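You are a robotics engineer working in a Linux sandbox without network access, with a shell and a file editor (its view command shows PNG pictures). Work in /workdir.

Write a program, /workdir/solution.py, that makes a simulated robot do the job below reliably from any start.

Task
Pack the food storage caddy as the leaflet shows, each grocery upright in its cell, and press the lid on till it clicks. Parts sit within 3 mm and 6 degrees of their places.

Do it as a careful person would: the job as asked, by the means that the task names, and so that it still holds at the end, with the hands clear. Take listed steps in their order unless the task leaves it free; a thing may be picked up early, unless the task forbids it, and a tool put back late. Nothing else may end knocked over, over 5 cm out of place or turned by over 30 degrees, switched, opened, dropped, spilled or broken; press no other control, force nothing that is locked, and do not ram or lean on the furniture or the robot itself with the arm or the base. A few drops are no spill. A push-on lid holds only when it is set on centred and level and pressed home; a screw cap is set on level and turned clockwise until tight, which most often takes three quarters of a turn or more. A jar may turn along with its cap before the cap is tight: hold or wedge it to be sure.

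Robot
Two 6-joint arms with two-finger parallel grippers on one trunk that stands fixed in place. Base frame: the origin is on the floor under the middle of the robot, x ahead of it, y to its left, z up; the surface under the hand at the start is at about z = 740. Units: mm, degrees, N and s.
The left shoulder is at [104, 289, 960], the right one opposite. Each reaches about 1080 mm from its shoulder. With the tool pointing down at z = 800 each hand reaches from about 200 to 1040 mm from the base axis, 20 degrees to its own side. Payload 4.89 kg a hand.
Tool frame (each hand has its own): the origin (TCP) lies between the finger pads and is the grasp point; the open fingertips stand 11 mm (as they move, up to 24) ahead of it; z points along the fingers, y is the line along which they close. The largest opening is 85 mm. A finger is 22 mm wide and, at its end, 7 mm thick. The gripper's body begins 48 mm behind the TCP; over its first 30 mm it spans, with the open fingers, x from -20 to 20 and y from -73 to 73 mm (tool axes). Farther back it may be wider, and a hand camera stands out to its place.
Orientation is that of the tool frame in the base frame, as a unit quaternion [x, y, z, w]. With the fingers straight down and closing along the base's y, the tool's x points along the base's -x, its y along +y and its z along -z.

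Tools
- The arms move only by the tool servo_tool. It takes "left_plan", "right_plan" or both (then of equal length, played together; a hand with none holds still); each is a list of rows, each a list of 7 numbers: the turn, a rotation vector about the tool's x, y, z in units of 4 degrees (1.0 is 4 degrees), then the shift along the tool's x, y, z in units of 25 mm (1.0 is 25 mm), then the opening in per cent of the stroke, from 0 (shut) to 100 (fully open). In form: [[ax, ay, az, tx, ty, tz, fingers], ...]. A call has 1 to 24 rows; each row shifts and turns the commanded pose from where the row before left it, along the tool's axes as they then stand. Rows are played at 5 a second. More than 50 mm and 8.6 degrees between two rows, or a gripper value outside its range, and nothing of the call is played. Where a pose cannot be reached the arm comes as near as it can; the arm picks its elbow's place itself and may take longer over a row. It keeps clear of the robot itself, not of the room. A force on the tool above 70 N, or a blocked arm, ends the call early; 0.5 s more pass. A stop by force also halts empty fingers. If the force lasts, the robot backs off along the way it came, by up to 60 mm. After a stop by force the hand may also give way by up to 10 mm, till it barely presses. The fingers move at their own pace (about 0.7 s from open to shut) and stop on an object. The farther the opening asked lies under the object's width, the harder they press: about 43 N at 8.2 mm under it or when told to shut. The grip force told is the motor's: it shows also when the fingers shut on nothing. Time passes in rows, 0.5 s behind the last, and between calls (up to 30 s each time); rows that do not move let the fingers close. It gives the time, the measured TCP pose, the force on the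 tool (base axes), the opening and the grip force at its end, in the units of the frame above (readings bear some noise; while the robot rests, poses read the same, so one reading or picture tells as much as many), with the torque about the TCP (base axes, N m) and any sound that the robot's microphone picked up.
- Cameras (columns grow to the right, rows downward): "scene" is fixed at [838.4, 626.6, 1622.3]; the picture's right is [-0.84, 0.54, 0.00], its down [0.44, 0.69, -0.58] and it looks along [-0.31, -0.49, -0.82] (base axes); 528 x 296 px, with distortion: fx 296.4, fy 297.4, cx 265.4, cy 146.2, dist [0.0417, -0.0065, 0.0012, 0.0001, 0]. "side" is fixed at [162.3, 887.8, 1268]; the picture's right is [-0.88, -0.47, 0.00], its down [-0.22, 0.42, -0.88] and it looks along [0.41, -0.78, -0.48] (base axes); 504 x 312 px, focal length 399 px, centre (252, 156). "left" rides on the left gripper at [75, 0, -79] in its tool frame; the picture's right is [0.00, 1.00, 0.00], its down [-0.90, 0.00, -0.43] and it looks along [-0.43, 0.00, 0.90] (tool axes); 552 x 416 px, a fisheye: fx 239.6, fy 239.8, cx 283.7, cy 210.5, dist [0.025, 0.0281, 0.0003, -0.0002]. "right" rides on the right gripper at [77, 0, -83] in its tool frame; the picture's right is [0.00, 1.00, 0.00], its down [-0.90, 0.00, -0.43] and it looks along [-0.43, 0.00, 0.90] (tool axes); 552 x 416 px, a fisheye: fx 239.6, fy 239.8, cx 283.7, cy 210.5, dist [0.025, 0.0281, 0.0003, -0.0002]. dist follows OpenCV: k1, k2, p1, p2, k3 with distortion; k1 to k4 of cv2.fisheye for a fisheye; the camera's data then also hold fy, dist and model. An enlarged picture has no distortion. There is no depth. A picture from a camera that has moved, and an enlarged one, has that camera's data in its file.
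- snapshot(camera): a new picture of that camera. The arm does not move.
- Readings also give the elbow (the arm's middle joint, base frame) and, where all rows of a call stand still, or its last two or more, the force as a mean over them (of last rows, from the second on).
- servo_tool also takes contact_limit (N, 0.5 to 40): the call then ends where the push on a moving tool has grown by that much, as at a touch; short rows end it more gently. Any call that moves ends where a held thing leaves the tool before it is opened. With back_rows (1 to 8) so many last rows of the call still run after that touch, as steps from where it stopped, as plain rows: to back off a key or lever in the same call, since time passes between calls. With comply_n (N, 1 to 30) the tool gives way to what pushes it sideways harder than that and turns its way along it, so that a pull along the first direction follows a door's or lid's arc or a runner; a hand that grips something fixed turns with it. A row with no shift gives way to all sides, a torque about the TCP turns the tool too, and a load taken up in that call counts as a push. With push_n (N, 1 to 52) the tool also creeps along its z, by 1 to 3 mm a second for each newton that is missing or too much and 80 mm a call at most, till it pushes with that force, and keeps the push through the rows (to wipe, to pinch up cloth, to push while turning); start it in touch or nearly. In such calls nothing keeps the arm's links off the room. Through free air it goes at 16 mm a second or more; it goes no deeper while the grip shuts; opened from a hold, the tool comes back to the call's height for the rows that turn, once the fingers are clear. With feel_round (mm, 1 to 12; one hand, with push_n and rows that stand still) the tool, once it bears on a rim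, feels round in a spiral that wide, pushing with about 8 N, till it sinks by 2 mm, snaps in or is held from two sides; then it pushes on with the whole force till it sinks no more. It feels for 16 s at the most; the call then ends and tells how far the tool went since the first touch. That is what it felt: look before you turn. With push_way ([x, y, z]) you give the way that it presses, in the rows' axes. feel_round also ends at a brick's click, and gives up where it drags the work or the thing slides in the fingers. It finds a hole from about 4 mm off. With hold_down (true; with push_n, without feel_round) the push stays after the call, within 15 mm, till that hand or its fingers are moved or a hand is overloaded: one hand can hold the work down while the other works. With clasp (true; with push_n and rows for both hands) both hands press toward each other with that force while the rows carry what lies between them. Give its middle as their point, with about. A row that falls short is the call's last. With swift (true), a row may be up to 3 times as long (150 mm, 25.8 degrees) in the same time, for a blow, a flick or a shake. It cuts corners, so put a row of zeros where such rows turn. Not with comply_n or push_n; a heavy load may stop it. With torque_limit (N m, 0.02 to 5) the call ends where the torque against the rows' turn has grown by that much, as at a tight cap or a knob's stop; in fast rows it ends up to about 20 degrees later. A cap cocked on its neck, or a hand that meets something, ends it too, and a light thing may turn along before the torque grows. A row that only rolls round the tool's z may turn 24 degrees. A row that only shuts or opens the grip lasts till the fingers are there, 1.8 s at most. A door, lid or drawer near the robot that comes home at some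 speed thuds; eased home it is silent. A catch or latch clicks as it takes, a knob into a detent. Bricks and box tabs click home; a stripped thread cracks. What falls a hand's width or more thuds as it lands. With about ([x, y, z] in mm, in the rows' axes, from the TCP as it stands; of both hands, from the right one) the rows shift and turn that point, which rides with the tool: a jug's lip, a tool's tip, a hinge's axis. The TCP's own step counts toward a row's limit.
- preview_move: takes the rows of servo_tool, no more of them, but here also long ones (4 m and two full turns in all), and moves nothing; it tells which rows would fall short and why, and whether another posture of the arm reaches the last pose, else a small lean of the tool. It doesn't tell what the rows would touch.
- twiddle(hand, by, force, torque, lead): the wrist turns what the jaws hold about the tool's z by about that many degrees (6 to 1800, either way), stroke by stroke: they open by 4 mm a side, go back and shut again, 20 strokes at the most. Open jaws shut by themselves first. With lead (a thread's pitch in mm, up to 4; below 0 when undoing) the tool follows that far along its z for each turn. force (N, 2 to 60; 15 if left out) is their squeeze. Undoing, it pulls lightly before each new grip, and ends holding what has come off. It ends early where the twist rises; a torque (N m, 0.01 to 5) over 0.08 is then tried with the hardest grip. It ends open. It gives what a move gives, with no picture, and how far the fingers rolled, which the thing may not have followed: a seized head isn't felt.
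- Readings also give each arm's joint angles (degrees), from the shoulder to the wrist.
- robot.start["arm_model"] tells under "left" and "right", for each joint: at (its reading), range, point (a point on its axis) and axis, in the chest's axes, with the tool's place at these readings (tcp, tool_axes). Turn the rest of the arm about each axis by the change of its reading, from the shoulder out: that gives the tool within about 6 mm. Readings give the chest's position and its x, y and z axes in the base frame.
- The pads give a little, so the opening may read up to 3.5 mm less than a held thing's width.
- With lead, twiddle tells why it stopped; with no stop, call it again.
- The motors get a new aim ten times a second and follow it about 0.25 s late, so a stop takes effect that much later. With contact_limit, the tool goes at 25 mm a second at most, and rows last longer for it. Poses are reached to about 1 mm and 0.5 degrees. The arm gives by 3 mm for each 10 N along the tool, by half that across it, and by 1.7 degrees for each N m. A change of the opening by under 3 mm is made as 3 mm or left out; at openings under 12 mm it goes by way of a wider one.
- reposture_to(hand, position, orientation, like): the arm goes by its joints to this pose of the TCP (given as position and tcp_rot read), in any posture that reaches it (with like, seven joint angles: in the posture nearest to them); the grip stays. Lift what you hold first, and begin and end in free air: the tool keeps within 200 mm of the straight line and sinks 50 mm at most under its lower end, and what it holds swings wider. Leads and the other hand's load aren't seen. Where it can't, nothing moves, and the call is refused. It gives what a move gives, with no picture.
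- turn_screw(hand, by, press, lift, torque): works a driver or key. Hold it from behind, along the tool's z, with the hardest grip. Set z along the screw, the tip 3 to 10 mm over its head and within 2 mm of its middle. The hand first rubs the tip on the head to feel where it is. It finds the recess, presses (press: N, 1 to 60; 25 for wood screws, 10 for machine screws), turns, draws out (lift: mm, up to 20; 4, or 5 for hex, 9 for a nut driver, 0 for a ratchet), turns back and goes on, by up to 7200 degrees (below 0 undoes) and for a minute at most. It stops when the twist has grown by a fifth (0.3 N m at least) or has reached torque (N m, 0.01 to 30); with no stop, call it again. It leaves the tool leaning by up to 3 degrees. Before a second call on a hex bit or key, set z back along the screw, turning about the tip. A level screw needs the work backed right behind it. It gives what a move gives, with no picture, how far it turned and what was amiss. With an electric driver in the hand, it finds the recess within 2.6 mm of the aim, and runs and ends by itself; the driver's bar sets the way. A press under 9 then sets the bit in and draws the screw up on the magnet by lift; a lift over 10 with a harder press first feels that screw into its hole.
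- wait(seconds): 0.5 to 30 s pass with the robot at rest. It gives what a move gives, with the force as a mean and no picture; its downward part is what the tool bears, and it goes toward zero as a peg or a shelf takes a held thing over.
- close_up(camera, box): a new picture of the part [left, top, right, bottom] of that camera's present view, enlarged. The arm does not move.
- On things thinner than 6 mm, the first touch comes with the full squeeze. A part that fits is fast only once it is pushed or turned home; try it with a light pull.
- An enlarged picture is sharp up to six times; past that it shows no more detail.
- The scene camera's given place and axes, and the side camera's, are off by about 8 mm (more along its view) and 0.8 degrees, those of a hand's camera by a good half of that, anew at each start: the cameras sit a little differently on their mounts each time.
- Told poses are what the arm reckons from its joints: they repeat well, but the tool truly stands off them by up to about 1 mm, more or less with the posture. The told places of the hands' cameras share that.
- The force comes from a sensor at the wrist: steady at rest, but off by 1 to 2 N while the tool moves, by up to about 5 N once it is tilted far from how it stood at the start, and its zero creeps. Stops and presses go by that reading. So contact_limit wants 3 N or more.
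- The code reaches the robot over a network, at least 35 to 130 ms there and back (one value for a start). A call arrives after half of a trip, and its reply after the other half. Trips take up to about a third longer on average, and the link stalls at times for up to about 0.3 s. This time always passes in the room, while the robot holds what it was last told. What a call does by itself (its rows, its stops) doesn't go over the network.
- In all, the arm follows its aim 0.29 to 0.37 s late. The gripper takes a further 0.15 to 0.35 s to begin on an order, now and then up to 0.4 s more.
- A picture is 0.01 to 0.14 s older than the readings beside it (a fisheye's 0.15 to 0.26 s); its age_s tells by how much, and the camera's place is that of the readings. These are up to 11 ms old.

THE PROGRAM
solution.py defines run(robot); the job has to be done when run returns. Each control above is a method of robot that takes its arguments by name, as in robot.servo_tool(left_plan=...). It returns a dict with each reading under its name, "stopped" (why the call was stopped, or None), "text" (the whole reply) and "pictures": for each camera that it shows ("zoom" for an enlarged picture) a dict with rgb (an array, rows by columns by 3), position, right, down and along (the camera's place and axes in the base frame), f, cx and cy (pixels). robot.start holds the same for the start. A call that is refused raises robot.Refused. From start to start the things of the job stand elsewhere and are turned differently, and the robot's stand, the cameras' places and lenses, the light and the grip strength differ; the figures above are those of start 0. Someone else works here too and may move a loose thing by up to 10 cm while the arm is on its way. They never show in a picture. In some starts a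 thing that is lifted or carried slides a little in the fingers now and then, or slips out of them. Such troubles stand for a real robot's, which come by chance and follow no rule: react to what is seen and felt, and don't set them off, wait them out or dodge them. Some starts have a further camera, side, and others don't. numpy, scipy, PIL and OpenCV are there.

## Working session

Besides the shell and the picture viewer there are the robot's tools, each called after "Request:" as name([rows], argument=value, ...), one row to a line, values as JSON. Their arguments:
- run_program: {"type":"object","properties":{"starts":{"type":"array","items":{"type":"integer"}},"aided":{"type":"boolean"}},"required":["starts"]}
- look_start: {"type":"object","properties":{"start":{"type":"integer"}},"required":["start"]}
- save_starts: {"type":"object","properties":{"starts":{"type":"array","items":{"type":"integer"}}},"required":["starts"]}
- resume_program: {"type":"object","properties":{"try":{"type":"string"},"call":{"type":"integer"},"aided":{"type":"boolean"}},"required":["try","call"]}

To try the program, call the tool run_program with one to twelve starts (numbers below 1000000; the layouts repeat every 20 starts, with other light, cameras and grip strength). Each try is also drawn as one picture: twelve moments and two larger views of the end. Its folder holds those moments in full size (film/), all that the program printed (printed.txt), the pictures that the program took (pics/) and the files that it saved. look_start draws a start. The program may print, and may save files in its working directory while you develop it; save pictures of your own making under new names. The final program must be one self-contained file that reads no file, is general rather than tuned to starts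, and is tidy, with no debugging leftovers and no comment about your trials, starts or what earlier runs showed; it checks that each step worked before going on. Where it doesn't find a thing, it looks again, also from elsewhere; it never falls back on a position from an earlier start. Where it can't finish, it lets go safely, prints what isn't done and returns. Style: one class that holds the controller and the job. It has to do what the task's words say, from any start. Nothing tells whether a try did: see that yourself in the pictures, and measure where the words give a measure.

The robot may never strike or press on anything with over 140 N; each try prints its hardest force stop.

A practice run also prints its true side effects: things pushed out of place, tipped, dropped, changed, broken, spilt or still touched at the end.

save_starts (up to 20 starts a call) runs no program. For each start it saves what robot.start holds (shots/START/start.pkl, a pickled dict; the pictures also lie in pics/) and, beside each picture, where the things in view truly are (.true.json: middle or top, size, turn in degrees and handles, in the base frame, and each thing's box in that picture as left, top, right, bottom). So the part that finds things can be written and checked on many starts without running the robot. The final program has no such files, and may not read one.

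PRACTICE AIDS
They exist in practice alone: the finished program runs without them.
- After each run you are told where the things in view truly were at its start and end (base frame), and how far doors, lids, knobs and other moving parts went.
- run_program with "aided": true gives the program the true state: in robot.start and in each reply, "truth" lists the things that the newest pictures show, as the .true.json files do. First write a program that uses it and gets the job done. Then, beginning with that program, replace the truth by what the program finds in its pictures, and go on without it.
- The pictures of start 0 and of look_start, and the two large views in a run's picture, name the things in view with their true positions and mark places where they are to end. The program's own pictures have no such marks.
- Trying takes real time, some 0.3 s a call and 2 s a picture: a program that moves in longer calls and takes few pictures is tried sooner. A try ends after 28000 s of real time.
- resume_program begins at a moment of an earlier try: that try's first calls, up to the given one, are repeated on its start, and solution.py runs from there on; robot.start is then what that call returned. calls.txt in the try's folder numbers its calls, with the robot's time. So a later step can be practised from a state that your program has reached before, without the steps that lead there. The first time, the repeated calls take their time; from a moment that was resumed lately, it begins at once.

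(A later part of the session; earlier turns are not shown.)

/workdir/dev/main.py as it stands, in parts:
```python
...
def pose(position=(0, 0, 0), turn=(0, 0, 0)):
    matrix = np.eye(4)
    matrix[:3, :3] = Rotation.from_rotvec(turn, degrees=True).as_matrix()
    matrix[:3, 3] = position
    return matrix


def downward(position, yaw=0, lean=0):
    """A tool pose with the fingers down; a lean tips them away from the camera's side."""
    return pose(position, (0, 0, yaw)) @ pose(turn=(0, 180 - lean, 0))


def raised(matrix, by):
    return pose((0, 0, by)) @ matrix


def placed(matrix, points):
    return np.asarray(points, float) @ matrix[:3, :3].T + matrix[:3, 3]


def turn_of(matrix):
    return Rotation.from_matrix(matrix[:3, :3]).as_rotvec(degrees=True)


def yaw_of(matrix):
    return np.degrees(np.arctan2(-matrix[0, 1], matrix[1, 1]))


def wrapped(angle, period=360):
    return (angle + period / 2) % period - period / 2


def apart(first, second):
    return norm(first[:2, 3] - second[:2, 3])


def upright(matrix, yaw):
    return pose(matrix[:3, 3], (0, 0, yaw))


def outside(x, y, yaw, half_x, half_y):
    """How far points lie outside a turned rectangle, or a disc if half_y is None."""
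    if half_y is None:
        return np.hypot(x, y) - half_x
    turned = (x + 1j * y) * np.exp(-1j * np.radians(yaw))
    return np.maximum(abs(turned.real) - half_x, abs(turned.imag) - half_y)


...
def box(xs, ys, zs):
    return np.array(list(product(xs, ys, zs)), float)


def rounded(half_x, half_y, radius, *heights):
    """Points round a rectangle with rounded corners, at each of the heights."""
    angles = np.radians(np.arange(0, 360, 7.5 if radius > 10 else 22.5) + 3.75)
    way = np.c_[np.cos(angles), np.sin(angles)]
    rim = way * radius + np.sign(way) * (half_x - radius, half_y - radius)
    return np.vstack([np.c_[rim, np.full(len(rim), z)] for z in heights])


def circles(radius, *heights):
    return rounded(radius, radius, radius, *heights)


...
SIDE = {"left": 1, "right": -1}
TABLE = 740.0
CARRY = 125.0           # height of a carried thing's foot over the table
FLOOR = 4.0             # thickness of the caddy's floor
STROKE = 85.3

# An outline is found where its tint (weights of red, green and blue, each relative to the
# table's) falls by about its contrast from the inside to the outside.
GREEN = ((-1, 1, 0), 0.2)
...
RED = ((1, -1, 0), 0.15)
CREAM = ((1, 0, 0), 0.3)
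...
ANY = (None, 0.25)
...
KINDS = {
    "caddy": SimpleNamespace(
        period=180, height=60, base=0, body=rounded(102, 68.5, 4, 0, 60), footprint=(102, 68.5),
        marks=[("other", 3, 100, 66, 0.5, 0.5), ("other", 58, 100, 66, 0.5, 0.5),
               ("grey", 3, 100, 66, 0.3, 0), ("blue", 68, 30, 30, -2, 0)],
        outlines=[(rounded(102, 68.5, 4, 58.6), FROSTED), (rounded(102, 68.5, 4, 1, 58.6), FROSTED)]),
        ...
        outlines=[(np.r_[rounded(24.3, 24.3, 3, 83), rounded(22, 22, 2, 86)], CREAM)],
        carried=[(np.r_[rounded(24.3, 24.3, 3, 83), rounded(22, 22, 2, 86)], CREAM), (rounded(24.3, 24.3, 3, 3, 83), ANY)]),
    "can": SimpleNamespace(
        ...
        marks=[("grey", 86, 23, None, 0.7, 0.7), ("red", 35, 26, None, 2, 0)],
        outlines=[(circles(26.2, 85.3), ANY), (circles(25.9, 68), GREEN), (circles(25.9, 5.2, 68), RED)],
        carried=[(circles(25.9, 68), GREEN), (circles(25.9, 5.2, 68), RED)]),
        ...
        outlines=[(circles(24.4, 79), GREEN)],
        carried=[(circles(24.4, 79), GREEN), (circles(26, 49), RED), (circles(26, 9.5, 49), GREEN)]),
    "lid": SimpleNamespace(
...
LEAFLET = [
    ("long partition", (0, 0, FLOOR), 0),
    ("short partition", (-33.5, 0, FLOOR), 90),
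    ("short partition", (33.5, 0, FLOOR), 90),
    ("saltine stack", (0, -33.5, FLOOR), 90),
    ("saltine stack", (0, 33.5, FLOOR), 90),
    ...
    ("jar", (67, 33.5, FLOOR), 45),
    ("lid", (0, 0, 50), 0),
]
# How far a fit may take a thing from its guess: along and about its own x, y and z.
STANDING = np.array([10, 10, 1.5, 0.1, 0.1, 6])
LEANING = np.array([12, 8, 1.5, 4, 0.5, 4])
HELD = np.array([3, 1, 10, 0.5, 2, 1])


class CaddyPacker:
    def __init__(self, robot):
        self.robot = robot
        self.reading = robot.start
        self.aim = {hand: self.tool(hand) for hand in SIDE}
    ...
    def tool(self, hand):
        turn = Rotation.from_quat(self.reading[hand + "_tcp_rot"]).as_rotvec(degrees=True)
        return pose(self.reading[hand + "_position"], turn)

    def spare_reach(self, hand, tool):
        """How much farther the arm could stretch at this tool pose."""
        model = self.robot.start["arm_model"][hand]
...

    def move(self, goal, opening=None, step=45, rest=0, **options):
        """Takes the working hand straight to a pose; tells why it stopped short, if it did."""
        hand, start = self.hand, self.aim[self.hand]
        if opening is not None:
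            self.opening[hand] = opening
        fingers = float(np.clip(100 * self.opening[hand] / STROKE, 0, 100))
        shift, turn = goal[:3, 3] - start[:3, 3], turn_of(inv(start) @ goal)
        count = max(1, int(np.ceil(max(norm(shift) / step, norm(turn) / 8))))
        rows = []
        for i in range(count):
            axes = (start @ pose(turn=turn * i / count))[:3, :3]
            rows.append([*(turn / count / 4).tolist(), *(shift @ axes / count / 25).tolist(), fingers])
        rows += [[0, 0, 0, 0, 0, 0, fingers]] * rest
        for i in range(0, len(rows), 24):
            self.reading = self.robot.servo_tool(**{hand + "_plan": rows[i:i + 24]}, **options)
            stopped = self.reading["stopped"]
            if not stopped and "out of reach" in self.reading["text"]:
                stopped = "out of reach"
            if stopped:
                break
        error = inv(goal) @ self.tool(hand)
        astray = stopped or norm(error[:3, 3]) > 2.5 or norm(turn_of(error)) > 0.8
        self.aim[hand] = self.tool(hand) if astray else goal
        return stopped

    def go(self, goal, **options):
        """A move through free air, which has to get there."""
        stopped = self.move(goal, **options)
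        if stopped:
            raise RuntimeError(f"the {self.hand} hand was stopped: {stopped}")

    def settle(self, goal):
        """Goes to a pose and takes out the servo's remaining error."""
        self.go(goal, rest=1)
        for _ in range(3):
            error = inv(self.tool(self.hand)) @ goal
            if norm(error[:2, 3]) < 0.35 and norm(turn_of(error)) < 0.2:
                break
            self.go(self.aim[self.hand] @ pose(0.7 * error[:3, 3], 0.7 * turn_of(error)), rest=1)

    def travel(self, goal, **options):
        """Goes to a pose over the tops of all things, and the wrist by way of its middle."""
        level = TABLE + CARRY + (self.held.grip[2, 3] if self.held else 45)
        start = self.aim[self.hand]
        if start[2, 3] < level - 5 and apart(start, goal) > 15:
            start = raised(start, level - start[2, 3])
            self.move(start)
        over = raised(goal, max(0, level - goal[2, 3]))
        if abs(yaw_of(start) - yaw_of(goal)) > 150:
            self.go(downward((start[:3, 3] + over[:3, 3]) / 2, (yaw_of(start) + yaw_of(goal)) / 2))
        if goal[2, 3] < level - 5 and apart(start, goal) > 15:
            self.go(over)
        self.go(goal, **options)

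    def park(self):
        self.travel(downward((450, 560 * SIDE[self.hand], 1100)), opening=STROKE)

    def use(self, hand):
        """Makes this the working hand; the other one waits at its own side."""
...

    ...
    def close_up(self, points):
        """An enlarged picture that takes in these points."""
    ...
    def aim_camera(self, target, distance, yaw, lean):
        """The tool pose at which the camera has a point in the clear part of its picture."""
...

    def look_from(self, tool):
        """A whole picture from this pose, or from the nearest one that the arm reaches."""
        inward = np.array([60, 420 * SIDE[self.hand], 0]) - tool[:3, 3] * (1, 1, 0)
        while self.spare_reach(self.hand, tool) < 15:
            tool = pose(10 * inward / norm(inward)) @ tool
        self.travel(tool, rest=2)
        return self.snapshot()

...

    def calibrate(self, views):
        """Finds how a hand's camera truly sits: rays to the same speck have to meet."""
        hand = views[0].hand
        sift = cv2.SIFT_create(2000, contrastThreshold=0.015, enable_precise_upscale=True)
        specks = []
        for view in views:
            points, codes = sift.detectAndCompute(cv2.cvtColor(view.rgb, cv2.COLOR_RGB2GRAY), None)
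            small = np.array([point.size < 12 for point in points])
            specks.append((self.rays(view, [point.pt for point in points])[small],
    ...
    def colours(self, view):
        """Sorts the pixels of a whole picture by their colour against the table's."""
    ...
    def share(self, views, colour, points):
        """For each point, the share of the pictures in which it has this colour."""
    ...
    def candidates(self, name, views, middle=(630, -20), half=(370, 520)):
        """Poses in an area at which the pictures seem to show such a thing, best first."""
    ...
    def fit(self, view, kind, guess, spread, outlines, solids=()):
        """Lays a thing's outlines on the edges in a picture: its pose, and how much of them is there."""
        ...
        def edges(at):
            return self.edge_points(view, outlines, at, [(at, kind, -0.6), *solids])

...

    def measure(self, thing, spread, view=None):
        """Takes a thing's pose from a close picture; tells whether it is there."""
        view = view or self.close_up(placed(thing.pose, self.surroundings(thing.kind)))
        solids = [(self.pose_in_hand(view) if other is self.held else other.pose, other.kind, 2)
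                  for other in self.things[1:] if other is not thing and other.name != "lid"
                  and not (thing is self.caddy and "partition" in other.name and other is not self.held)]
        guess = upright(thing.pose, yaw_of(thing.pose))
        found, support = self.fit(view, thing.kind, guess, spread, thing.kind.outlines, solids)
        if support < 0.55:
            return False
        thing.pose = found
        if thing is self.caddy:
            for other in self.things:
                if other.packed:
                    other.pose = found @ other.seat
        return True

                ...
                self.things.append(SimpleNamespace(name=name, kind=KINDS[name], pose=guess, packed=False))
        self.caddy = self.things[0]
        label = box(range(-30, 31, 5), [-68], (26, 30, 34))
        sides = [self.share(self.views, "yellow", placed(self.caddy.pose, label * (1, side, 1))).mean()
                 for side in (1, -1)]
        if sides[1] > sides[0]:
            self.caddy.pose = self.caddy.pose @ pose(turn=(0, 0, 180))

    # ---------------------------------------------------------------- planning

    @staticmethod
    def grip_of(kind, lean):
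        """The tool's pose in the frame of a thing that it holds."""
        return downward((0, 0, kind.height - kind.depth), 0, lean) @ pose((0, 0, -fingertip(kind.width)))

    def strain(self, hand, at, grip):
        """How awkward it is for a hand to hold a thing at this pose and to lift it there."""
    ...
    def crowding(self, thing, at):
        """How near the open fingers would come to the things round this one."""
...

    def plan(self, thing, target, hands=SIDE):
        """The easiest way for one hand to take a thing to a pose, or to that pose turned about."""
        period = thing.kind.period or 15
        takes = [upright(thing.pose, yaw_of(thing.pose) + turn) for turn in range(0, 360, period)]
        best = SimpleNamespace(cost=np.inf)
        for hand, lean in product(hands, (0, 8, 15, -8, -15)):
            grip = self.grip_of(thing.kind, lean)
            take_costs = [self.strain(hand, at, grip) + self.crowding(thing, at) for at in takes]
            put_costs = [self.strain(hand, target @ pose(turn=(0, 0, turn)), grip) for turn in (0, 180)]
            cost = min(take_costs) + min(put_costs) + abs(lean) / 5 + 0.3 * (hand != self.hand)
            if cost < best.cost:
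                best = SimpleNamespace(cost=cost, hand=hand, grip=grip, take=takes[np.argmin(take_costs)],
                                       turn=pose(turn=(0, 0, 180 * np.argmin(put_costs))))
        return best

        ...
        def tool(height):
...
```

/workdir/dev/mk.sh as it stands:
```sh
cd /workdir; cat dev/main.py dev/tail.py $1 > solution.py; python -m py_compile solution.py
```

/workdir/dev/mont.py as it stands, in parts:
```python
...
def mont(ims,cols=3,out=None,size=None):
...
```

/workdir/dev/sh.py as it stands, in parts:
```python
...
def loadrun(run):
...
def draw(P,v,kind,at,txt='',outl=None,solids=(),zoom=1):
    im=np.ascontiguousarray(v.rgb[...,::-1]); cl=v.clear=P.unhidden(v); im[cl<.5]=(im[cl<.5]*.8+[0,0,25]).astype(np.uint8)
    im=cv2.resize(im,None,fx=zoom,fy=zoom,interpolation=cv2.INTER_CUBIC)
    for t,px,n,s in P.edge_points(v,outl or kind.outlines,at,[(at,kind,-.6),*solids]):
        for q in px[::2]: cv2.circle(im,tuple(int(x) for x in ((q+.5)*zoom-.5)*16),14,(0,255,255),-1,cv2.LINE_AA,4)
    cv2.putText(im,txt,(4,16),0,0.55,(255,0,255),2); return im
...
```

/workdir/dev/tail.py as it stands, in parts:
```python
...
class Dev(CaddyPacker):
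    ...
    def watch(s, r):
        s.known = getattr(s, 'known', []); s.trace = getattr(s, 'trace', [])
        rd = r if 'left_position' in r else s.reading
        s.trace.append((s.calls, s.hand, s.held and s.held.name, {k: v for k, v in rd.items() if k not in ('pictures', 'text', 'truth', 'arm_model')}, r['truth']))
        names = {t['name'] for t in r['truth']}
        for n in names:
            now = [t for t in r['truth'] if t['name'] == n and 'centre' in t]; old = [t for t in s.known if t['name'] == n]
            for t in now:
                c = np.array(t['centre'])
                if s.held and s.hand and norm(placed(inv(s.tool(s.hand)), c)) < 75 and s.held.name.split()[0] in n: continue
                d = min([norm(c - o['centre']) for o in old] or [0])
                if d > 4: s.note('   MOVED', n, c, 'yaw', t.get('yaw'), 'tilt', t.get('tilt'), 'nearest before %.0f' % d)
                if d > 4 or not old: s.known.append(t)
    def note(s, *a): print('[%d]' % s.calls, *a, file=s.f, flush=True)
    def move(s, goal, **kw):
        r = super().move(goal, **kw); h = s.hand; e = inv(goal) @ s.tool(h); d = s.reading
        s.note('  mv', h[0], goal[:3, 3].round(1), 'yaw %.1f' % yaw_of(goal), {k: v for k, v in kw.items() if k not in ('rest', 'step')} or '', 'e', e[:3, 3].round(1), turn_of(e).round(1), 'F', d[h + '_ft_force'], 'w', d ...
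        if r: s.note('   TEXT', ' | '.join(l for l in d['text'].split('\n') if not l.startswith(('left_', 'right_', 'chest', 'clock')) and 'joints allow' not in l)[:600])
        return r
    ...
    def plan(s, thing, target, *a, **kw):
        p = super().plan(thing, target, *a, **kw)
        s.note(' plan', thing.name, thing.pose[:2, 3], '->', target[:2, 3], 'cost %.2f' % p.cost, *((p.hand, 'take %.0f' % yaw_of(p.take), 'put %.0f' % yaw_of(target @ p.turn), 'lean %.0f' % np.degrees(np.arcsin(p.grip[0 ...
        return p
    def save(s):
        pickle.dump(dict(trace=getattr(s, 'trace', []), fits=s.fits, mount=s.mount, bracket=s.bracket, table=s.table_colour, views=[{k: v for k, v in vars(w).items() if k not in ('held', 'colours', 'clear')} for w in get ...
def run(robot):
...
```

View /workdir/v/a.png

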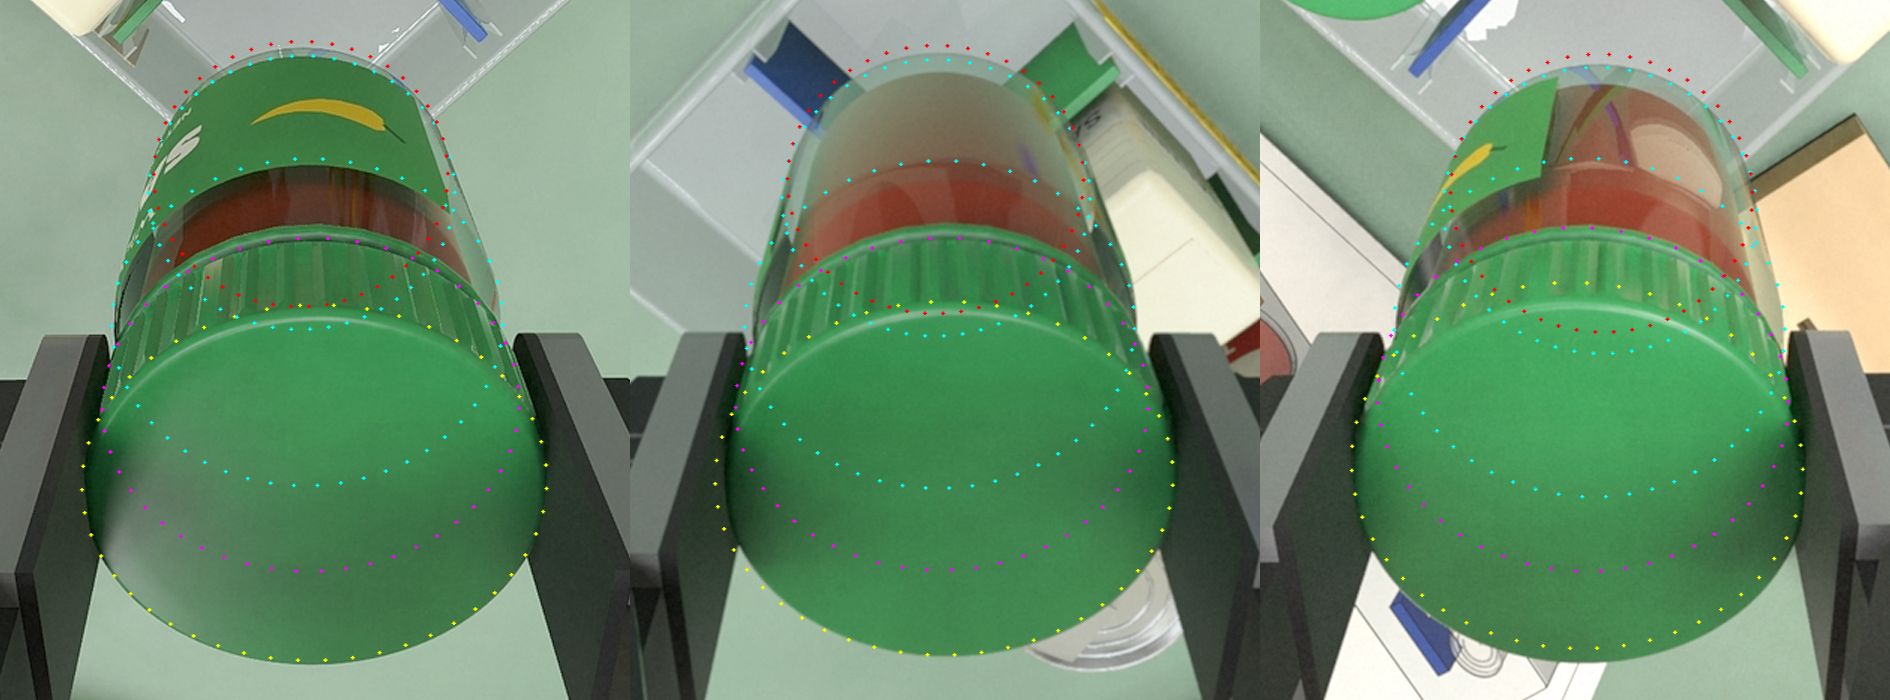

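```bash
cd /workdir && cp dev/main.py dev/main_v1.py && python - <<'E'
s=open('dev/main.py').read()
def rep(a,b,n=1):
    global s
    assert s.count(a)>=1,a
    s=s.replace(a,b)
rep('''carried=[(circles(24.4, 79), GREEN), (circles(26, 49), RED), (circles(26, 9.5, 49), GREEN)]),''','''carried=[(np.r_[circles(24.4, 79), circles(25.2, 65)], GREEN)]),''')
rep('''carried=[(np.r_[rounded(24.3, 24.3, 3, 83), rounded(22, 22, 2, 86)], CREAM), (rounded(24.3, 24.3, 3, 3, 83), ANY)]),''','''carried=[(np.r_[rounded(24.3, 24.3, 3, 3, 83), rounded(22, 22, 2, 86)], ANY)]),''')
rep('HELD = np.array([3, 1, 10, 0.5, 2, 1])','HELD = np.array([3, 1, 14, 0.3, 0.4, 1])')
rep('[(at, kind, -0.6), *solids]','[(at, kind, -1.2), *solids]')
open('dev/main.py','w').write(s)
E
sed -i 's/(at,kind,-.6)/(at,kind,-1.2)/' dev/sh.py
cat > dev/allfit.py <<'E'
from sh import *
import collections
# usage: allfit.py held|stand name runs...
mode,name=sys.argv[1:3]; R=[]; bad=[]
for run in sys.argv[3:]:
    run=run.split('/')[-1]; P,F=loadrun(run)
    for i,f in enumerate(F):
        if f['name'].split()[0]!=name or f['held']!=(mode=='held') or not f['truth']: continue
        k=KINDS[f['name']]; o=(k.carried if f['held'] else None) or k.outlines
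        at,s=P.fit(f['view'],k,f['guess'],HELD if f['held'] else f['spread'],o,f['solids']); tool=f['view'].told@inv(P.bracket[f['view'].hand])
        e=(np.array(f['truth']['centre'])-placed(at,(0,0,k.height/2)))@tool[:3,:3]; R.append([*e,s,*turn_of(inv(f['guess'])@at)])
        if abs(e[:2]).max()>1.6 or abs(e[2])>2.5 or s<.7: print(run,i,e,'%.2f'%s,(inv(f['guess'])@at)[:3,3]); bad.append(draw(P,f['view'],k,at,'%s %d'%(run,i),o,f['solids']))
R=np.array(R); print(name,len(R),'mean',R.mean(0),'sd',R.std(0),'minsup %.2f'%R[:,3].min())
if bad: mont(bad[:6],3,'/workdir/v/a.png')
E
cd dev; for n in jar saltine can short long lid; do python allfit.py held $n ../runs/009_start{0,1,2,3,4,6}; done
```

```text
009_start1 58 [-1.83  0.41  0.96] 1.00 [-0.42 -0.04  0.86]
009_start1 66 [-1.63 -0.59  1.09] 0.98 [-0.21  0.04  0.39]
009_start1 68 [-1.79 -0.25  0.94] 0.98 [-0.06  0.12  0.03]
009_start2 68 [-2.23 -0.02  0.28] 0.96 [-1.86 -0.06  1.44]
009_start4 58 [-1.69 -0.65  0.98] 1.00 [-0.67  0.06  1.19]
009_start4 60 [-2.58 -0.34  1.51] 0.98 [-1.55 -0.06  1.3 ]
009_start6 60 [-2.33 -0.46  2.62] 0.97 [-2.23 -0.05  1.56]
jar 20 mean [-1.19 -0.21  1.13  0.98 -0.02 -0.06  0.  ] sd [0.71 0.39 0.73 0.02 0.02 0.03 0.  ] minsup 0.94
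009_start2 34 [ 0.56 -1.65 -1.24] 1.00 [ 0.11  0.59 -1.29]
009_start6 28 [ 1.67  0.16 -0.91] 1.00 [ 0.48  0.19 -1.15]
009_start6 36 [ 1.68  0.15 -0.42] 0.99 [ 2.25  0.17 -5.6 ]
saltine 20 mean [ 0.61 -0.21 -0.34  0.99 -0.    0.09 -0.02] sd [0.53 0.46 0.59 0.01 0.04 0.06 0.18] minsup 0.96
can 20 mean [-0.5  -0.16  0.57  0.98 -0.02 -0.03 -0.  ] sd [0.51 0.37 0.67 0.01 0.05 0.04 0.01] minsup 0.95
009_start6 10 [ 1.94 -0.69 -0.65] 0.83 [ 1.46  0.78 -0.76]
009_start6 18 [ 2.14 -0.94  2.5 ] 0.88 [  0.12   0.55 -12.37]
short 20 mean [ 0.54 -0.31 -0.34  0.88 -0.01 -0.01  0.03] sd [0.67 0.39 1.1  0.03 0.02 0.   0.1 ] minsup 0.77
long 12 mean [ 0.34 -0.45  0.2   0.95 -0.01 -0.    0.05] sd [0.62 0.4  0.59 0.01 0.02 0.   0.13] minsup 0.92
lid 10 mean [ 0.38 -0.12  0.25  0.98 -0.01 -0.    0.02] sd [0.37 0.24 0.62 0.03 0.02 0.01 0.07] minsup 0.93
```

```bash
cd /workdir/dev && cat > b3.py <<'E'
from sh import *
data=[]
for n in (0,1,2,4,6):
    P,F=loadrun('009_start%d'%n); data+=[(P,f) for f in F if f['name']=='jar' and f['held']]
k=KINDS['jar']
for r1,r2,z2 in [(24.4,25.2,65),(24.8,25.2,65),(24.8,25.6,65),(24.6,25.6,64),(25,25.6,64),(24.4,25.6,64),(24.8,25.2,63)]:
    R=[]
    for P,f in data:
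        at,s=P.fit(f['view'],k,f['guess'],HELD,[(np.r_[circles(r1,79),circles(r2,z2)],GREEN)],f['solids']); tool=f['view'].told@inv(P.bracket[f['view'].hand])
        R.append([*((np.array(f['truth']['centre'])-placed(at,(0,0,k.height/2)))@tool[:3,:3]),s])
    print(r1,r2,z2,np.mean(R,0),np.std(R,0))
E
python b3.py; for n in jar saltine can short long lid caddy; do python allfit.py stand $n ../runs/009_start{0,1,2,3,4,6}; done
```

```text
24.4 25.2 65 [-1.19 -0.21  1.13  0.98] [0.71 0.39 0.73 0.02]
24.8 25.2 65 [-0.88 -0.21  0.49  0.99] [0.72 0.39 0.73 0.02]
24.8 25.6 65 [-0.24 -0.2  -0.04  0.97] [0.72 0.39 0.74 0.02]
24.6 25.6 64 [ 0.37 -0.21 -0.32  0.99] [0.7  0.38 0.72 0.01]
25 25.6 64 [ 0.68 -0.21 -0.97  0.99] [0.7  0.38 0.74 0.01]
24.4 25.6 64 [ 0.21 -0.21  0.    0.98] [0.7  0.38 0.72 0.02]
24.8 25.2 63 [ 0.6  -0.22 -0.7   1.  ] [0.67 0.37 0.69 0.01]
jar 30 mean [-0.09 -0.06  0.56  0.93  0.   -0.   -0.01] sd [0.58 0.34 0.45 0.05 0.   0.   0.11] minsup 0.84
009_start6 24 [ 1.7  -0.39  0.31] 0.99 [-1.29  0.53  0.31]
saltine 30 mean [ 0.2  -0.33  0.5   0.99  0.   -0.   -0.41] sd [0.51 0.43 0.42 0.01 0.   0.   1.34] minsup 0.94
009_start0 55 [-0.5  -0.27  0.97] 0.68 [ 0.88 -0.22 -0.56]
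009_start4 55 [-1.4  -0.41  2.82] 0.91 [-0.36  0.07  1.1 ]
009_start6 55 [-0.32  0.38  1.78] 0.62 [-0.25 -0.4   0.37]
can 30 mean [-0.52 -0.14  1.06  0.91  0.    0.    0.2 ] sd [0.54 0.47 0.79 0.08 0.01 0.01 0.7 ] minsup 0.62
short 30 mean [ 0.25 -0.27 -0.15  0.95  0.72  0.01  0.14] sd [0.51 0.37 0.52 0.01 2.16 0.01 0.65] minsup 0.91
long 17 mean [ 0.3  -0.53 -0.01  0.95  1.26  0.02 -0.04] sd [0.49 0.38 0.37 0.01 1.9  0.02 0.62] minsup 0.93
009_start2 79 [ 5.34 -0.43 -4.62] 0.86 [3.72 0.34 2.02]
009_start4 79 [ 5.36 -0.52 -3.71] 0.93 [ 3.6  -0.06  1.89]
009_start6 79 [  5.78   0.17 -14.9 ] 0.44 [ 3.92 -0.59  0.26]
lid 15 mean [ 1.62 -0.23 -1.32  0.9   0.   -0.   -0.02] sd [1.98 0.26 3.94 0.14 0.   0.   0.85] minsup 0.44
009_start0 78 [0.12 1.78 0.26] 0.75 [ 0.8  -0.01  0.64]
009_start1 78 [-4.22  0.85 -1.61] 0.77 [-3.87 -1.13 -1.77]
009_start2 61 [ 1.71 -0.99 -1.04] 0.83 [-0.25  0.18 -0.24]
009_start2 78 [-4.57 -0.86 -0.5 ] 0.62 [ 4.91 -0.91  0.29]
009_start4 78 [-4.03 -0.61  0.91] 0.76 [-4.07  0.16  0.33]
009_start6 5 [ 1.61 -0.3   0.03] 1.00 [-0.14 -0.37  0.28]
009_start6 11 [ 1.62 -0.71  0.22] 0.87 [0.59 1.62 0.6 ]
009_start6 13 [ 1.76 -0.82  0.5 ] 0.88 [-0.11  0.11  0.29]
009_start6 14 [ 1.68 -0.2   0.72] 1.00 [ 0.63 -0.12  0.2 ]
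009_start6 19 [ 1.7  -0.55  0.33] 0.90 [-0.37  0.01 -0.19]
009_start6 21 [ 1.66 -0.19  0.5 ] 0.87 [ 0.38 -0.08  0.14]
009_start6 43 [ 1.73 -0.52  0.57] 0.76 [ 0.49  0.31 -0.04]
009_start6 45 [ 1.88 -0.56  0.52] 0.80 [ 0.09  0.14 -0.05]
009_start6 69 [ 1.8  -0.56  0.34] 1.00 [0.26 0.13 0.05]
009_start6 70 [ 1.76 -0.32  0.74] 0.97 [ 0.11 -0.2   0.43]
caddy 152 mean [ 0.51 -0.07  0.11  0.94  0.01  0.    0.02] sd [0.91 0.47 0.58 0.08 0.03 0.03 0.15] minsup 0.62
```

```bash
cd /workdir && python - <<'E'
s=open('dev/main.py').read()
def rep(a,b):
    global s
    assert s.count(a)==1,(s.count(a),a)
    s=s.replace(a,b)
def between(a,b,new):
    global s
    i=s.index(a); j=s.index(b,i) if b else len(s)
    s=s[:i]+new+s[j:]
rep('np.r_[circles(24.4, 79), circles(25.2, 65)]','np.r_[circles(24.5, 79), circles(25.6, 64)]')
rep('(circles(26.2, 85.3), ANY)','(circles(26.4, 86), ANY)')
rep('''STANDING = np.array([10, 10, 1.5, 0.1, 0.1, 6])
LEANING = np.array([12, 8, 1.5, 4, 0.5, 4])
HELD = np.array([3, 1, 14, 0.3, 0.4, 1])
''','''STANDING = np.array([10, 10, 1.5, 0.1, 0.1, 6])
LEANING = np.array([15, 8, 1.5, 4, 0.5, 4])
SEATED = np.array([6, 6, 4, 1, 1, 4])
HELD = np.array([3, 1, 14, 0.3, 0.4, 1])
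ASKEW = np.array([8, 1, 14, 1, 15, 2])

# Distance, yaw and lean of the views that are taken round a spot.
ROUND = [(420, 0, 0), (330, -70, 0), (290, -35, -15), (330, 0, -25), (290, 35, -15), (330, 70, 0), (330, 0, 20)]
''')
rep('''STROKE = 85.3
''','''STROKE = 85.3
ATTEMPTS = 8
''')
rep('''        self.aim[hand] = self.tool(hand) if astray else goal
        return stopped
''','''        self.aim[hand] = self.tool(hand) if astray else goal
        if self.held and self.reading[hand + "_gripper_width"] < self.held.span - 1.5:
            thing = self.let_go()
            thing.pose = pose((*thing.pose[:2, 3], TABLE + thing.kind.base), (0, 0, yaw_of(thing.pose)))
            raise RuntimeError(f"the {thing.name} slipped out of the fingers")
        return stopped
''')
between('    def go(self','    def settle','''    def go(self, goal, **options):
        """A move through free air, which has to get there."""
        for _ in range(2):
            stopped = self.move(goal, **options)
            if stopped:
                raise RuntimeError(f"the {self.hand} hand was stopped: {stopped}")
            if self.aim[self.hand] is goal:
                break

''')
between('    def travel(self','    def park','''    def level(self):
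        """The height from which on the hand and its load pass over all things."""
        return TABLE + CARRY + (self.held.grip[2, 3] if self.held else 45)

    def rise(self):
        start = self.aim[self.hand]
        if start[2, 3] < self.level() - 5:
            self.move(raised(start, self.level() - start[2, 3]), step=25)

    def travel(self, goal, **options):
        """Goes to a pose over the tops of all things, and the wrist by way of its middle."""
        far = apart(self.aim[self.hand], goal) > 15 or abs(yaw_of(inv(self.aim[self.hand]) @ goal)) > 15
        if far:
            self.rise()
        start, over = self.aim[self.hand], raised(goal, max(0, self.level() - goal[2, 3]))
        if abs(yaw_of(start) - yaw_of(goal)) > 150:
            self.go(downward((start[:3, 3] + over[:3, 3]) / 2, (yaw_of(start) + yaw_of(goal)) / 2))
        if far and goal[2, 3] < self.level() - 5:
            self.go(over)
        self.go(goal, **options)

''')
between('    def look_from(self','    def calibrate','''    def stand_at(self, tool):
        """Rests at this pose or the nearest one that the arm reaches, clear of the leaflet's stand."""
        if tool[0, 3] > 740:
            tool = raised(tool, max(0, self.level() + 110 - tool[2, 3]))
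        inward = np.array([60, 420 * SIDE[self.hand], 0]) - tool[:3, 3] * (1, 1, 0)
        while self.spare_reach(self.hand, tool) < 15:
            tool = pose(10 * inward / norm(inward)) @ tool
        self.rise()
        self.travel(tool, opening=None if self.held else STROKE, rest=2)

    def pictures_from(self, tools):
        views = []
        for tool in tools:
            self.stand_at(tool)
            views.append(self.snapshot())
        return views

    def look_round(self, spot):
        """Pictures of a spot on the table from many sides."""
        return self.pictures_from([self.aim_camera((*spot, TABLE), distance + 70 * bool(self.held), yaw, lean)
                                   for distance, yaw, lean in ROUND])

    def survey(self, hand):
        """Pictures of this hand's half of the table."""
        self.use(hand)
        side = SIDE[hand]
        corners = [(470, 0, 0), (760, 40, 60), (810, 200, 0), (790, 340, -70), (480, 350, -30)]
        return (self.look_round((645, 190 * side))
                + self.pictures_from([downward((x, y * side, 1060), yaw * side, -5) for x, y, yaw in corners]))

''')
between('    def measure(self','    # ---------------------------------------------------------------- planning','''    def measure(self, thing, spread=None):
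        """Takes a thing's pose from a close picture; tells whether it is there."""
        view = self.close_up(placed(thing.pose, self.surroundings(thing.kind)))
        solids = [(self.pose_in_hand(view) if other is self.held else other.pose, other.kind, 2)
                  for other in self.things[1:] if other is not thing and other.name != "lid"
                  and not (thing is self.caddy and other.thin and other is not self.held)]
        if spread is None:
            spread = LEANING if thing.thin else STANDING
        found = thing.pose
        for _ in range(2):
            guess = pose((*found[:2, 3], thing.pose[2, 3]), (0, 0, yaw_of(found)))
            found, support = self.fit(view, thing.kind, guess, spread, thing.kind.outlines, solids)
            if apart(found, guess) < 5:
                break
        if support > 0.55:
            self.update(thing, found)
        return support > 0.55

    def update(self, thing, at):
        if thing is self.caddy:
            for other in self.things[1:]:
                if other is not self.held and self.in_caddy(other):
                    other.pose = at @ inv(thing.pose) @ other.pose
        thing.pose = at

    def in_caddy(self, thing):
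        x, y, _ = placed(inv(self.caddy.pose), thing.pose[:3, 3])
        return outside(x, y, 0, *self.caddy.kind.footprint) < 0

    @staticmethod
    def surroundings(kind):
        points = np.vstack([corners for corners, _ in kind.outlines + (kind.carried or [])])
        return points + np.sign(points) * (6, 6, 0)

    def pose_in_hand(self, view):
        return view.told @ inv(self.bracket[view.hand]) @ inv(self.held.grip)

    def measure_held(self):
        """Sees how the carried thing now sits in the fingers; tells whether it could."""
        thing = self.held
        view = self.close_up(placed(self.tool(self.hand) @ inv(thing.grip), self.surroundings(thing.kind)))
        guess = self.pose_in_hand(view)
        for spread in (HELD, ASKEW):
            found, support = self.fit(view, thing.kind, guess, spread, thing.kind.carried or thing.kind.outlines)
            if support > 0.65:
                thing.grip = inv(found) @ guess @ thing.grip
                return True
        return False

    # ---------------------------------------------------------------- keeping track

    def with_label_in_front(self, at, views):
        """The caddy's pose, turned about if its label is on the other wall."""
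        label = box(range(-30, 31, 5), [-68], (26, 30, 34))
        return max((at, at @ pose(turn=(0, 0, 180))),
                   key=lambda way: self.share(views, "yellow", placed(way, label)).mean())

    def take_stock(self):
        """Calibrates both cameras and finds the caddy and all that goes into it."""
        self.use("right")
        self.views = []
        for hand in SIDE:
            views = self.survey(hand)
            self.calibrate(views)
            for view in views:
                self.colours(view)
            self.table_colour[hand] = np.median([view.table for view in views], 0)
            self.views += views
        names = ["caddy"] + [name for name, _, _ in LEAFLET]
        for name in dict.fromkeys(names):
            found = self.candidates(name, self.views)[:names.count(name)]
            found += [pose((630, 0, TABLE))] * (names.count(name) - len(found))
            self.things += [SimpleNamespace(name=name, kind=KINDS[name], pose=at, thin="partition" in name,
                                            packed=False) for at in found]
        self.caddy = self.things[0]
        self.caddy.pose = self.with_label_in_front(self.caddy.pose, self.views)

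    def search(self, thing):
        """Looks for a thing round the place where it was, and then all over the table."""
        print(f"Looking for the {thing.name}.")
        last = thing.pose
        if self.recognise(thing, self.look_round(last[:2, 3]), last[:2, 3], (220, 220)):
            return
        if not self.held:
            self.views = self.survey("left") + self.survey("right")
            if self.recognise(thing, self.views):
                return
        self.update(thing, last)
        raise RuntimeError(f"the {thing.name} cannot be found")

    def recognise(self, thing, views, *area):
        """Takes a close look at each place where the pictures seem to show this thing."""
        twins = [other for other in self.things if other.name == thing.name and other is not thing]
        for guess in self.candidates(thing.name, views, *area)[:4]:
            if all(apart(guess, twin.pose) > 20 for twin in twins):
                self.update(thing, self.with_label_in_front(guess, views) if thing is self.caddy else guess)
                if self.spare_reach(self.hand, downward(guess[:3, 3])) < 0 and not self.held:
                    self.use("left" if guess[1, 3] > 0 else "right")
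                self.stand_at(downward((*guess[:2, 3], self.level() + 20)))
                if self.measure(thing):
                    return True
        return False

    def confirm(self, thing):
        """Measures a thing where it should be; if it is gone, finds it and ends the step."""
        if not self.measure(thing):
            self.search(thing)
            raise RuntimeError(f"the {thing.name} was not where it had been")

''')
rep('''        period=180, height=60, base=0, body=rounded(102, 68.5, 4, 0, 60), footprint=(102, 68.5),
''','''        period=180, height=60, base=0, body=rounded(102, 68.5, 4, 0, 60), footprint=(102, 68.5), carried=None,
''')
rep('("lid", (0, 0, 50), 0)','("lid", (0, 0, 51), 0)')
between('    def plan(self',None,'''    def plan(self, thing, target):
        """The easiest way for one hand to take a thing to a pose, or to that pose turned about."""
        inside = self.in_caddy(thing)
        takes = [upright(thing.pose, yaw_of(thing.pose) + turn) for turn in range(0, 360, thing.kind.period or 15)]
        if inside:
            room = [abs(wrapped(yaw_of(at) - yaw_of(target), 180)) / 5 for at in takes]
        else:
            room = [self.crowding(thing, at) for at in takes]
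        best = SimpleNamespace(cost=np.inf)
        for hand, lean in product(SIDE, (0, 8, 15, -8, -15)):
            grip = self.grip_of(thing.kind, lean)
            costs = np.add([self.strain(hand, at, grip) for at in takes], room)
            cost = costs.min() + self.strain(hand, self.handier(hand, target, grip), grip)
            cost += abs(lean) / 5 + 0.3 * (hand != self.hand)
            if cost < best.cost:
                best = SimpleNamespace(cost=cost, hand=hand, grip=grip, take=takes[costs.argmin()], inside=inside)
        return best

    def handier(self, hand, at, grip):
        """This pose or the same turned about, whichever is easier on the arm."""
        return min((at, at @ pose(turn=(0, 0, 180))), key=lambda way: self.strain(hand, way, grip))

    def halfway_place(self, thing):
        """A free spot on the table where one hand can leave a thing for the other."""
        spots = box(range(380, 760, 20), range(-200, 201, 20), [TABLE])
        around = circles(thing.kind.footprint[0] + 35, 20)[::4]
        clutter = self.share(self.views, "other", spots[:, None] + np.r_[around, around * (0.4, 0.4, 1)]).max(1)

        def cost(spot, mess):
            at = pose(spot)
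            return (20 * mess + 10 * max(self.crowding(thing, upright(at, yaw)) for yaw in (0, 45, 90, 135))
                    + sum(self.strain(hand, at, self.grip_of(thing.kind, 0)) for hand in SIDE)
                    + apart(at, self.caddy.pose) / 200)

        return pose(spots[np.argmin(list(map(cost, spots, clutter)))])

    # ---------------------------------------------------------------- handling

    def pick(self, thing, plan):
        kind = thing.kind
        self.use(plan.hand)
        floor = TABLE + (FLOOR if plan.inside else kind.base)
        gape = kind.free if plan.inside else kind.gape
        thing.pose = raised(plan.take, floor - plan.take[2, 3])

        def grasp(height=0):
            yaw = yaw_of(thing.pose if kind.period else plan.take)
            return pose((*thing.pose[:2, 3], floor + height), (0, 0, yaw)) @ plan.grip

        for height in (CARRY - 30, kind.depth + 12):
            self.travel(grasp(height) @ pose((-40 * thing.thin, 0, 0)), opening=STROKE, rest=2)
            self.confirm(thing)
        self.go(grasp(kind.depth + 12), opening=gape, rest=4)
        self.go(grasp(), step=5, contact_limit=6, rest=1)
        self.go(grasp(), opening=max(0, kind.width - 9), rest=3)
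        thing.span = self.reading[self.hand + "_gripper_width"]
        if not -min(4, kind.width / 2) < thing.span - kind.width < 3:
            self.go(grasp(), opening=gape, rest=3)
            raise RuntimeError(f"the fingers did not close on the {thing.name}")
        thing.grip, thing.origin, self.held = plan.grip, grasp() @ inv(plan.grip), thing
        self.go(grasp(20), step=10)
        self.go(grasp(CARRY), step=30)

    def fetch(self, name, target):
        """Picks up the handiest thing of this name that is not yet packed."""
        loose = [thing for thing in self.things if thing.name == name and not thing.packed]
        loose = [thing for thing in loose if self.in_caddy(thing)] or loose
        plan, thing = min(((self.plan(thing, target), thing) for thing in loose), key=lambda pair: pair[0].cost)
        if plan.cost == np.inf and not thing.thin:
            plan = self.plan(thing, self.halfway_place(thing))
        if plan.cost == np.inf:
            self.search(thing)
            raise RuntimeError(f"no hand can take the {name} to its place")
        self.pick(thing, plan)

    def lower(self, at):
        """Lets the held thing down till it touches; tells how far above this pose that is."""
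        tool = at @ self.held.grip
        if not self.move(raised(tool, 3), step=4, contact_limit=5):
            self.move(raised(tool, -6), step=1.2, contact_limit=4)
        return self.tool(self.hand)[2, 3] - tool[2, 3]

    def let_go(self):
        thing, self.held = self.held, None
        thing.pose = self.tool(self.hand) @ inv(thing.grip)
        return thing

    def release(self):
        thing = self.let_go()
        self.go(self.aim[self.hand], opening=thing.kind.free, rest=3)
        self.go(raised(self.aim[self.hand], thing.kind.depth + 25), step=15)

    def set_down(self, at):
        self.travel(raised(at, 35) @ self.held.grip)
        self.lower(at)
        self.release()

    def put(self, seat):
        """Brings the held thing down on a pose given in the caddy's frame."""
        thing = self.held
        target = self.handier(self.hand, self.caddy.pose @ seat, thing.grip)
        if self.strain(self.hand, target, thing.grip) > 100:
            self.set_down(thing.origin if thing.thin else self.handier(self.hand, self.halfway_place(thing), thing.grip))
            raise RuntimeError(f"the {thing.name} is left for the other hand")
        seat = inv(self.caddy.pose) @ target

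        def place(height):
            at = upright(self.caddy.pose, yaw_of(self.caddy.pose)) @ seat
            return raised(at, TABLE + height - at[2, 3])

        for height in (CARRY, 82 if thing.thin else 100):
            self.travel(place(height) @ thing.grip, rest=2)
            if not self.measure_held():
                self.set_down(thing.origin)
                raise RuntimeError(f"the {thing.name} did not sit well in the fingers")
            self.confirm(self.caddy)
        self.go(place(height) @ thing.grip)
        near = 66 if thing.thin or thing.name == "lid" else 24
        self.go(place(near) @ thing.grip, step=4.5, contact_limit=5)
        self.settle(place(near) @ thing.grip)
        short = self.lower(place(seat[2, 3]))
        self.note("short", short)
        if short > 18:
            raise RuntimeError(f"the {thing.name} does not go down")

    def press_lid(self):
        """Presses the lid straight down till it clicks."""
        for force in (40, 52):
            way = (-self.tool(self.hand)[2, :3]).tolist()
            self.move(self.aim[self.hand], rest=20, push_n=force, push_way=way)
            self.aim[self.hand] = self.tool(self.hand)
            self.note("pressed", self.reading.get("heard"), self.tool(self.hand)[2, 3])
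            if any(sound in str(self.reading.get("heard")) for sound in ("snap", "click")):
                return
        raise RuntimeError("the lid did not click")

    def inspect(self, thing, seat, tolerance):
        """Looks whether a thing that was just let go sits in its place."""
        self.go(self.aim[self.hand] @ pose((-40 * thing.thin, 0, 0)), opening=STROKE, rest=4)
        if thing.name != "lid":
            self.measure(self.caddy)
        thing.pose = self.handier(self.hand, self.caddy.pose @ seat, thing.grip)
        seen = self.measure(thing, SEATED)
        error = inv(self.caddy.pose @ seat) @ thing.pose
        self.note("RESULT", thing.name, seen, error[:3, 3], turn_of(error))
        askew = abs(wrapped(yaw_of(error), thing.kind.period)) if thing.kind.period else 0
        if not seen or norm(error[:2, 3]) > tolerance or abs(error[2, 3]) > 4 or askew > 4:
            raise RuntimeError(f"the {thing.name} does not sit in its place")

    def pack(self, name, seat):
        for attempt in range(ATTEMPTS):
            try:
                if not self.held:
                    self.fetch(name, self.caddy.pose @ seat)
                thing = self.held
                self.put(seat)
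                if name == "lid":
                    self.press_lid()
                self.release()
                if name == "lid":
                    self.inspect(thing, seat, 99)
                else:
                    self.inspect(thing, seat, 2.2 + 0.3 * attempt)
                thing.packed = True
                return
            except RuntimeError as setback:
                print(f"Setback: {setback}.")
                self.note("SETBACK", setback)
                self.rise()
        raise RuntimeError(f"the {name} could not be put in its place")

    def do_job(self):
        steps = list(LEAFLET)
        try:
            self.take_stock()
            while steps:
                name, foot, yaw = steps[0]
                self.pack(name, pose(foot, (0, 0, yaw)))
                steps.pop(0)
            print("The caddy is packed and its lid has clicked.")
        except (RuntimeError, self.robot.Refused) as trouble:
            print(f"Stopped: {trouble}. Not done: {', '.join(name for name, _, _ in steps)}.")
        if self.held:
            self.set_down(self.held.origin)
        self.park()


def run(robot):
    CaddyPacker(robot).do_job()
''')
open('dev/main.py','w').write(s)
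t=open('dev/tail.py').read()
t=t.replace("""'put %.0f' % yaw_of(target @ p.turn), ""","")
i=t.index("        names = {t['name']"); j=t.index("    def note(s")
t=t[:i]+'''        JOB = ('storage caddy', 'long partition', 'short partition', 'tomato paste can', 'saltine stack', 'salsa jar', 'caddy lid', 'partition block')
        for t in r['truth']:
            n = t['name']
            if n not in JOB: continue
            c = np.array(t['centre']); old = [o for o in s.known if o['name'] == n]
            if s.held and s.held.name.split()[0] in n and (c[2] > 800 or norm(placed(inv(s.tool(s.hand)), c)) < 75): continue
            d = min([norm(c - o['centre']) for o in old] or [99])
            if d > 5:
                s.known.append(t)
                if s.calls > 50 and not (getattr(s, 'last', None) == n.split()[-1] and s.hand and norm(placed(inv(s.tool(s.hand)), c)) < 75 and not t.get('tilt')): s.note('   MOVED', n, c, 'yaw', t.get('yaw'), 'tilt', t.get('tilt'), 'nearest before %.0f' % d, 'tool at', s.tool(s.hand)[:3, 3])
        if s.held: s.last = s.held.name.split()[-1]
'''+t[j:]
t=t.replace("""    def save(s):""","""    def search(s, thing):
        s.nsearch = getattr(s, 'nsearch', 0) + 1
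        s.note('SEARCH', thing.name, thing.pose[:3, 3], [(t['centre'], t.get('yaw'), t.get('tilt')) for t in s.truth if thing.name.split()[0] in t['name']])
        if s.nsearch > 3: raise KeyError('too many searches')
        try: super().search(thing)
        finally: s.note('SEARCHED', thing.name, thing.pose[:3, 3], yaw_of(thing.pose), [(t['centre'], t.get('yaw'), t.get('tilt')) for t in s.truth if thing.name.split()[0] in t['name']])
    def snapshot(s):
        v = super().snapshot(); s.snaps = getattr(s, 'snaps', []); s.snaps.append((s.calls, {k: x for k, x in vars(v).items() if k != 'held'}, s.held and (s.held.name, s.held.grip), s.truth)); return v
    def save(s):""")
t=t.replace("pickle.dump(dict(trace","pickle.dump(dict(snaps=getattr(s, 'snaps', [])[24:], trace")
t=t.replace("""        r = super().move(goal, **kw); h = s.hand""","""        try: r = super().move(goal, **kw)
        except RuntimeError:
            s.note('   LOST', goal[:3, 3], s.tool(s.hand)[:3, 3], s.reading['stopped'], s.reading[s.hand + '_gripper_width'], s.reading.get('heard')); raise
        h = s.hand""")
open('dev/tail.py','w').write(t)
E
sh dev/mk.sh; cat > dev/ev.sh <<'E'
cd /workdir; for r in "$@"; do echo "== $r $(tail -1 $r/printed.txt | cut -c1-100)"; grep -E 'MOVED|SETBACK|LOST|SEARCH|KEY|Error' $r/log.txt | grep -v 'heard snap' | cut -c1-210; done
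E
```

```text
(no output)
```

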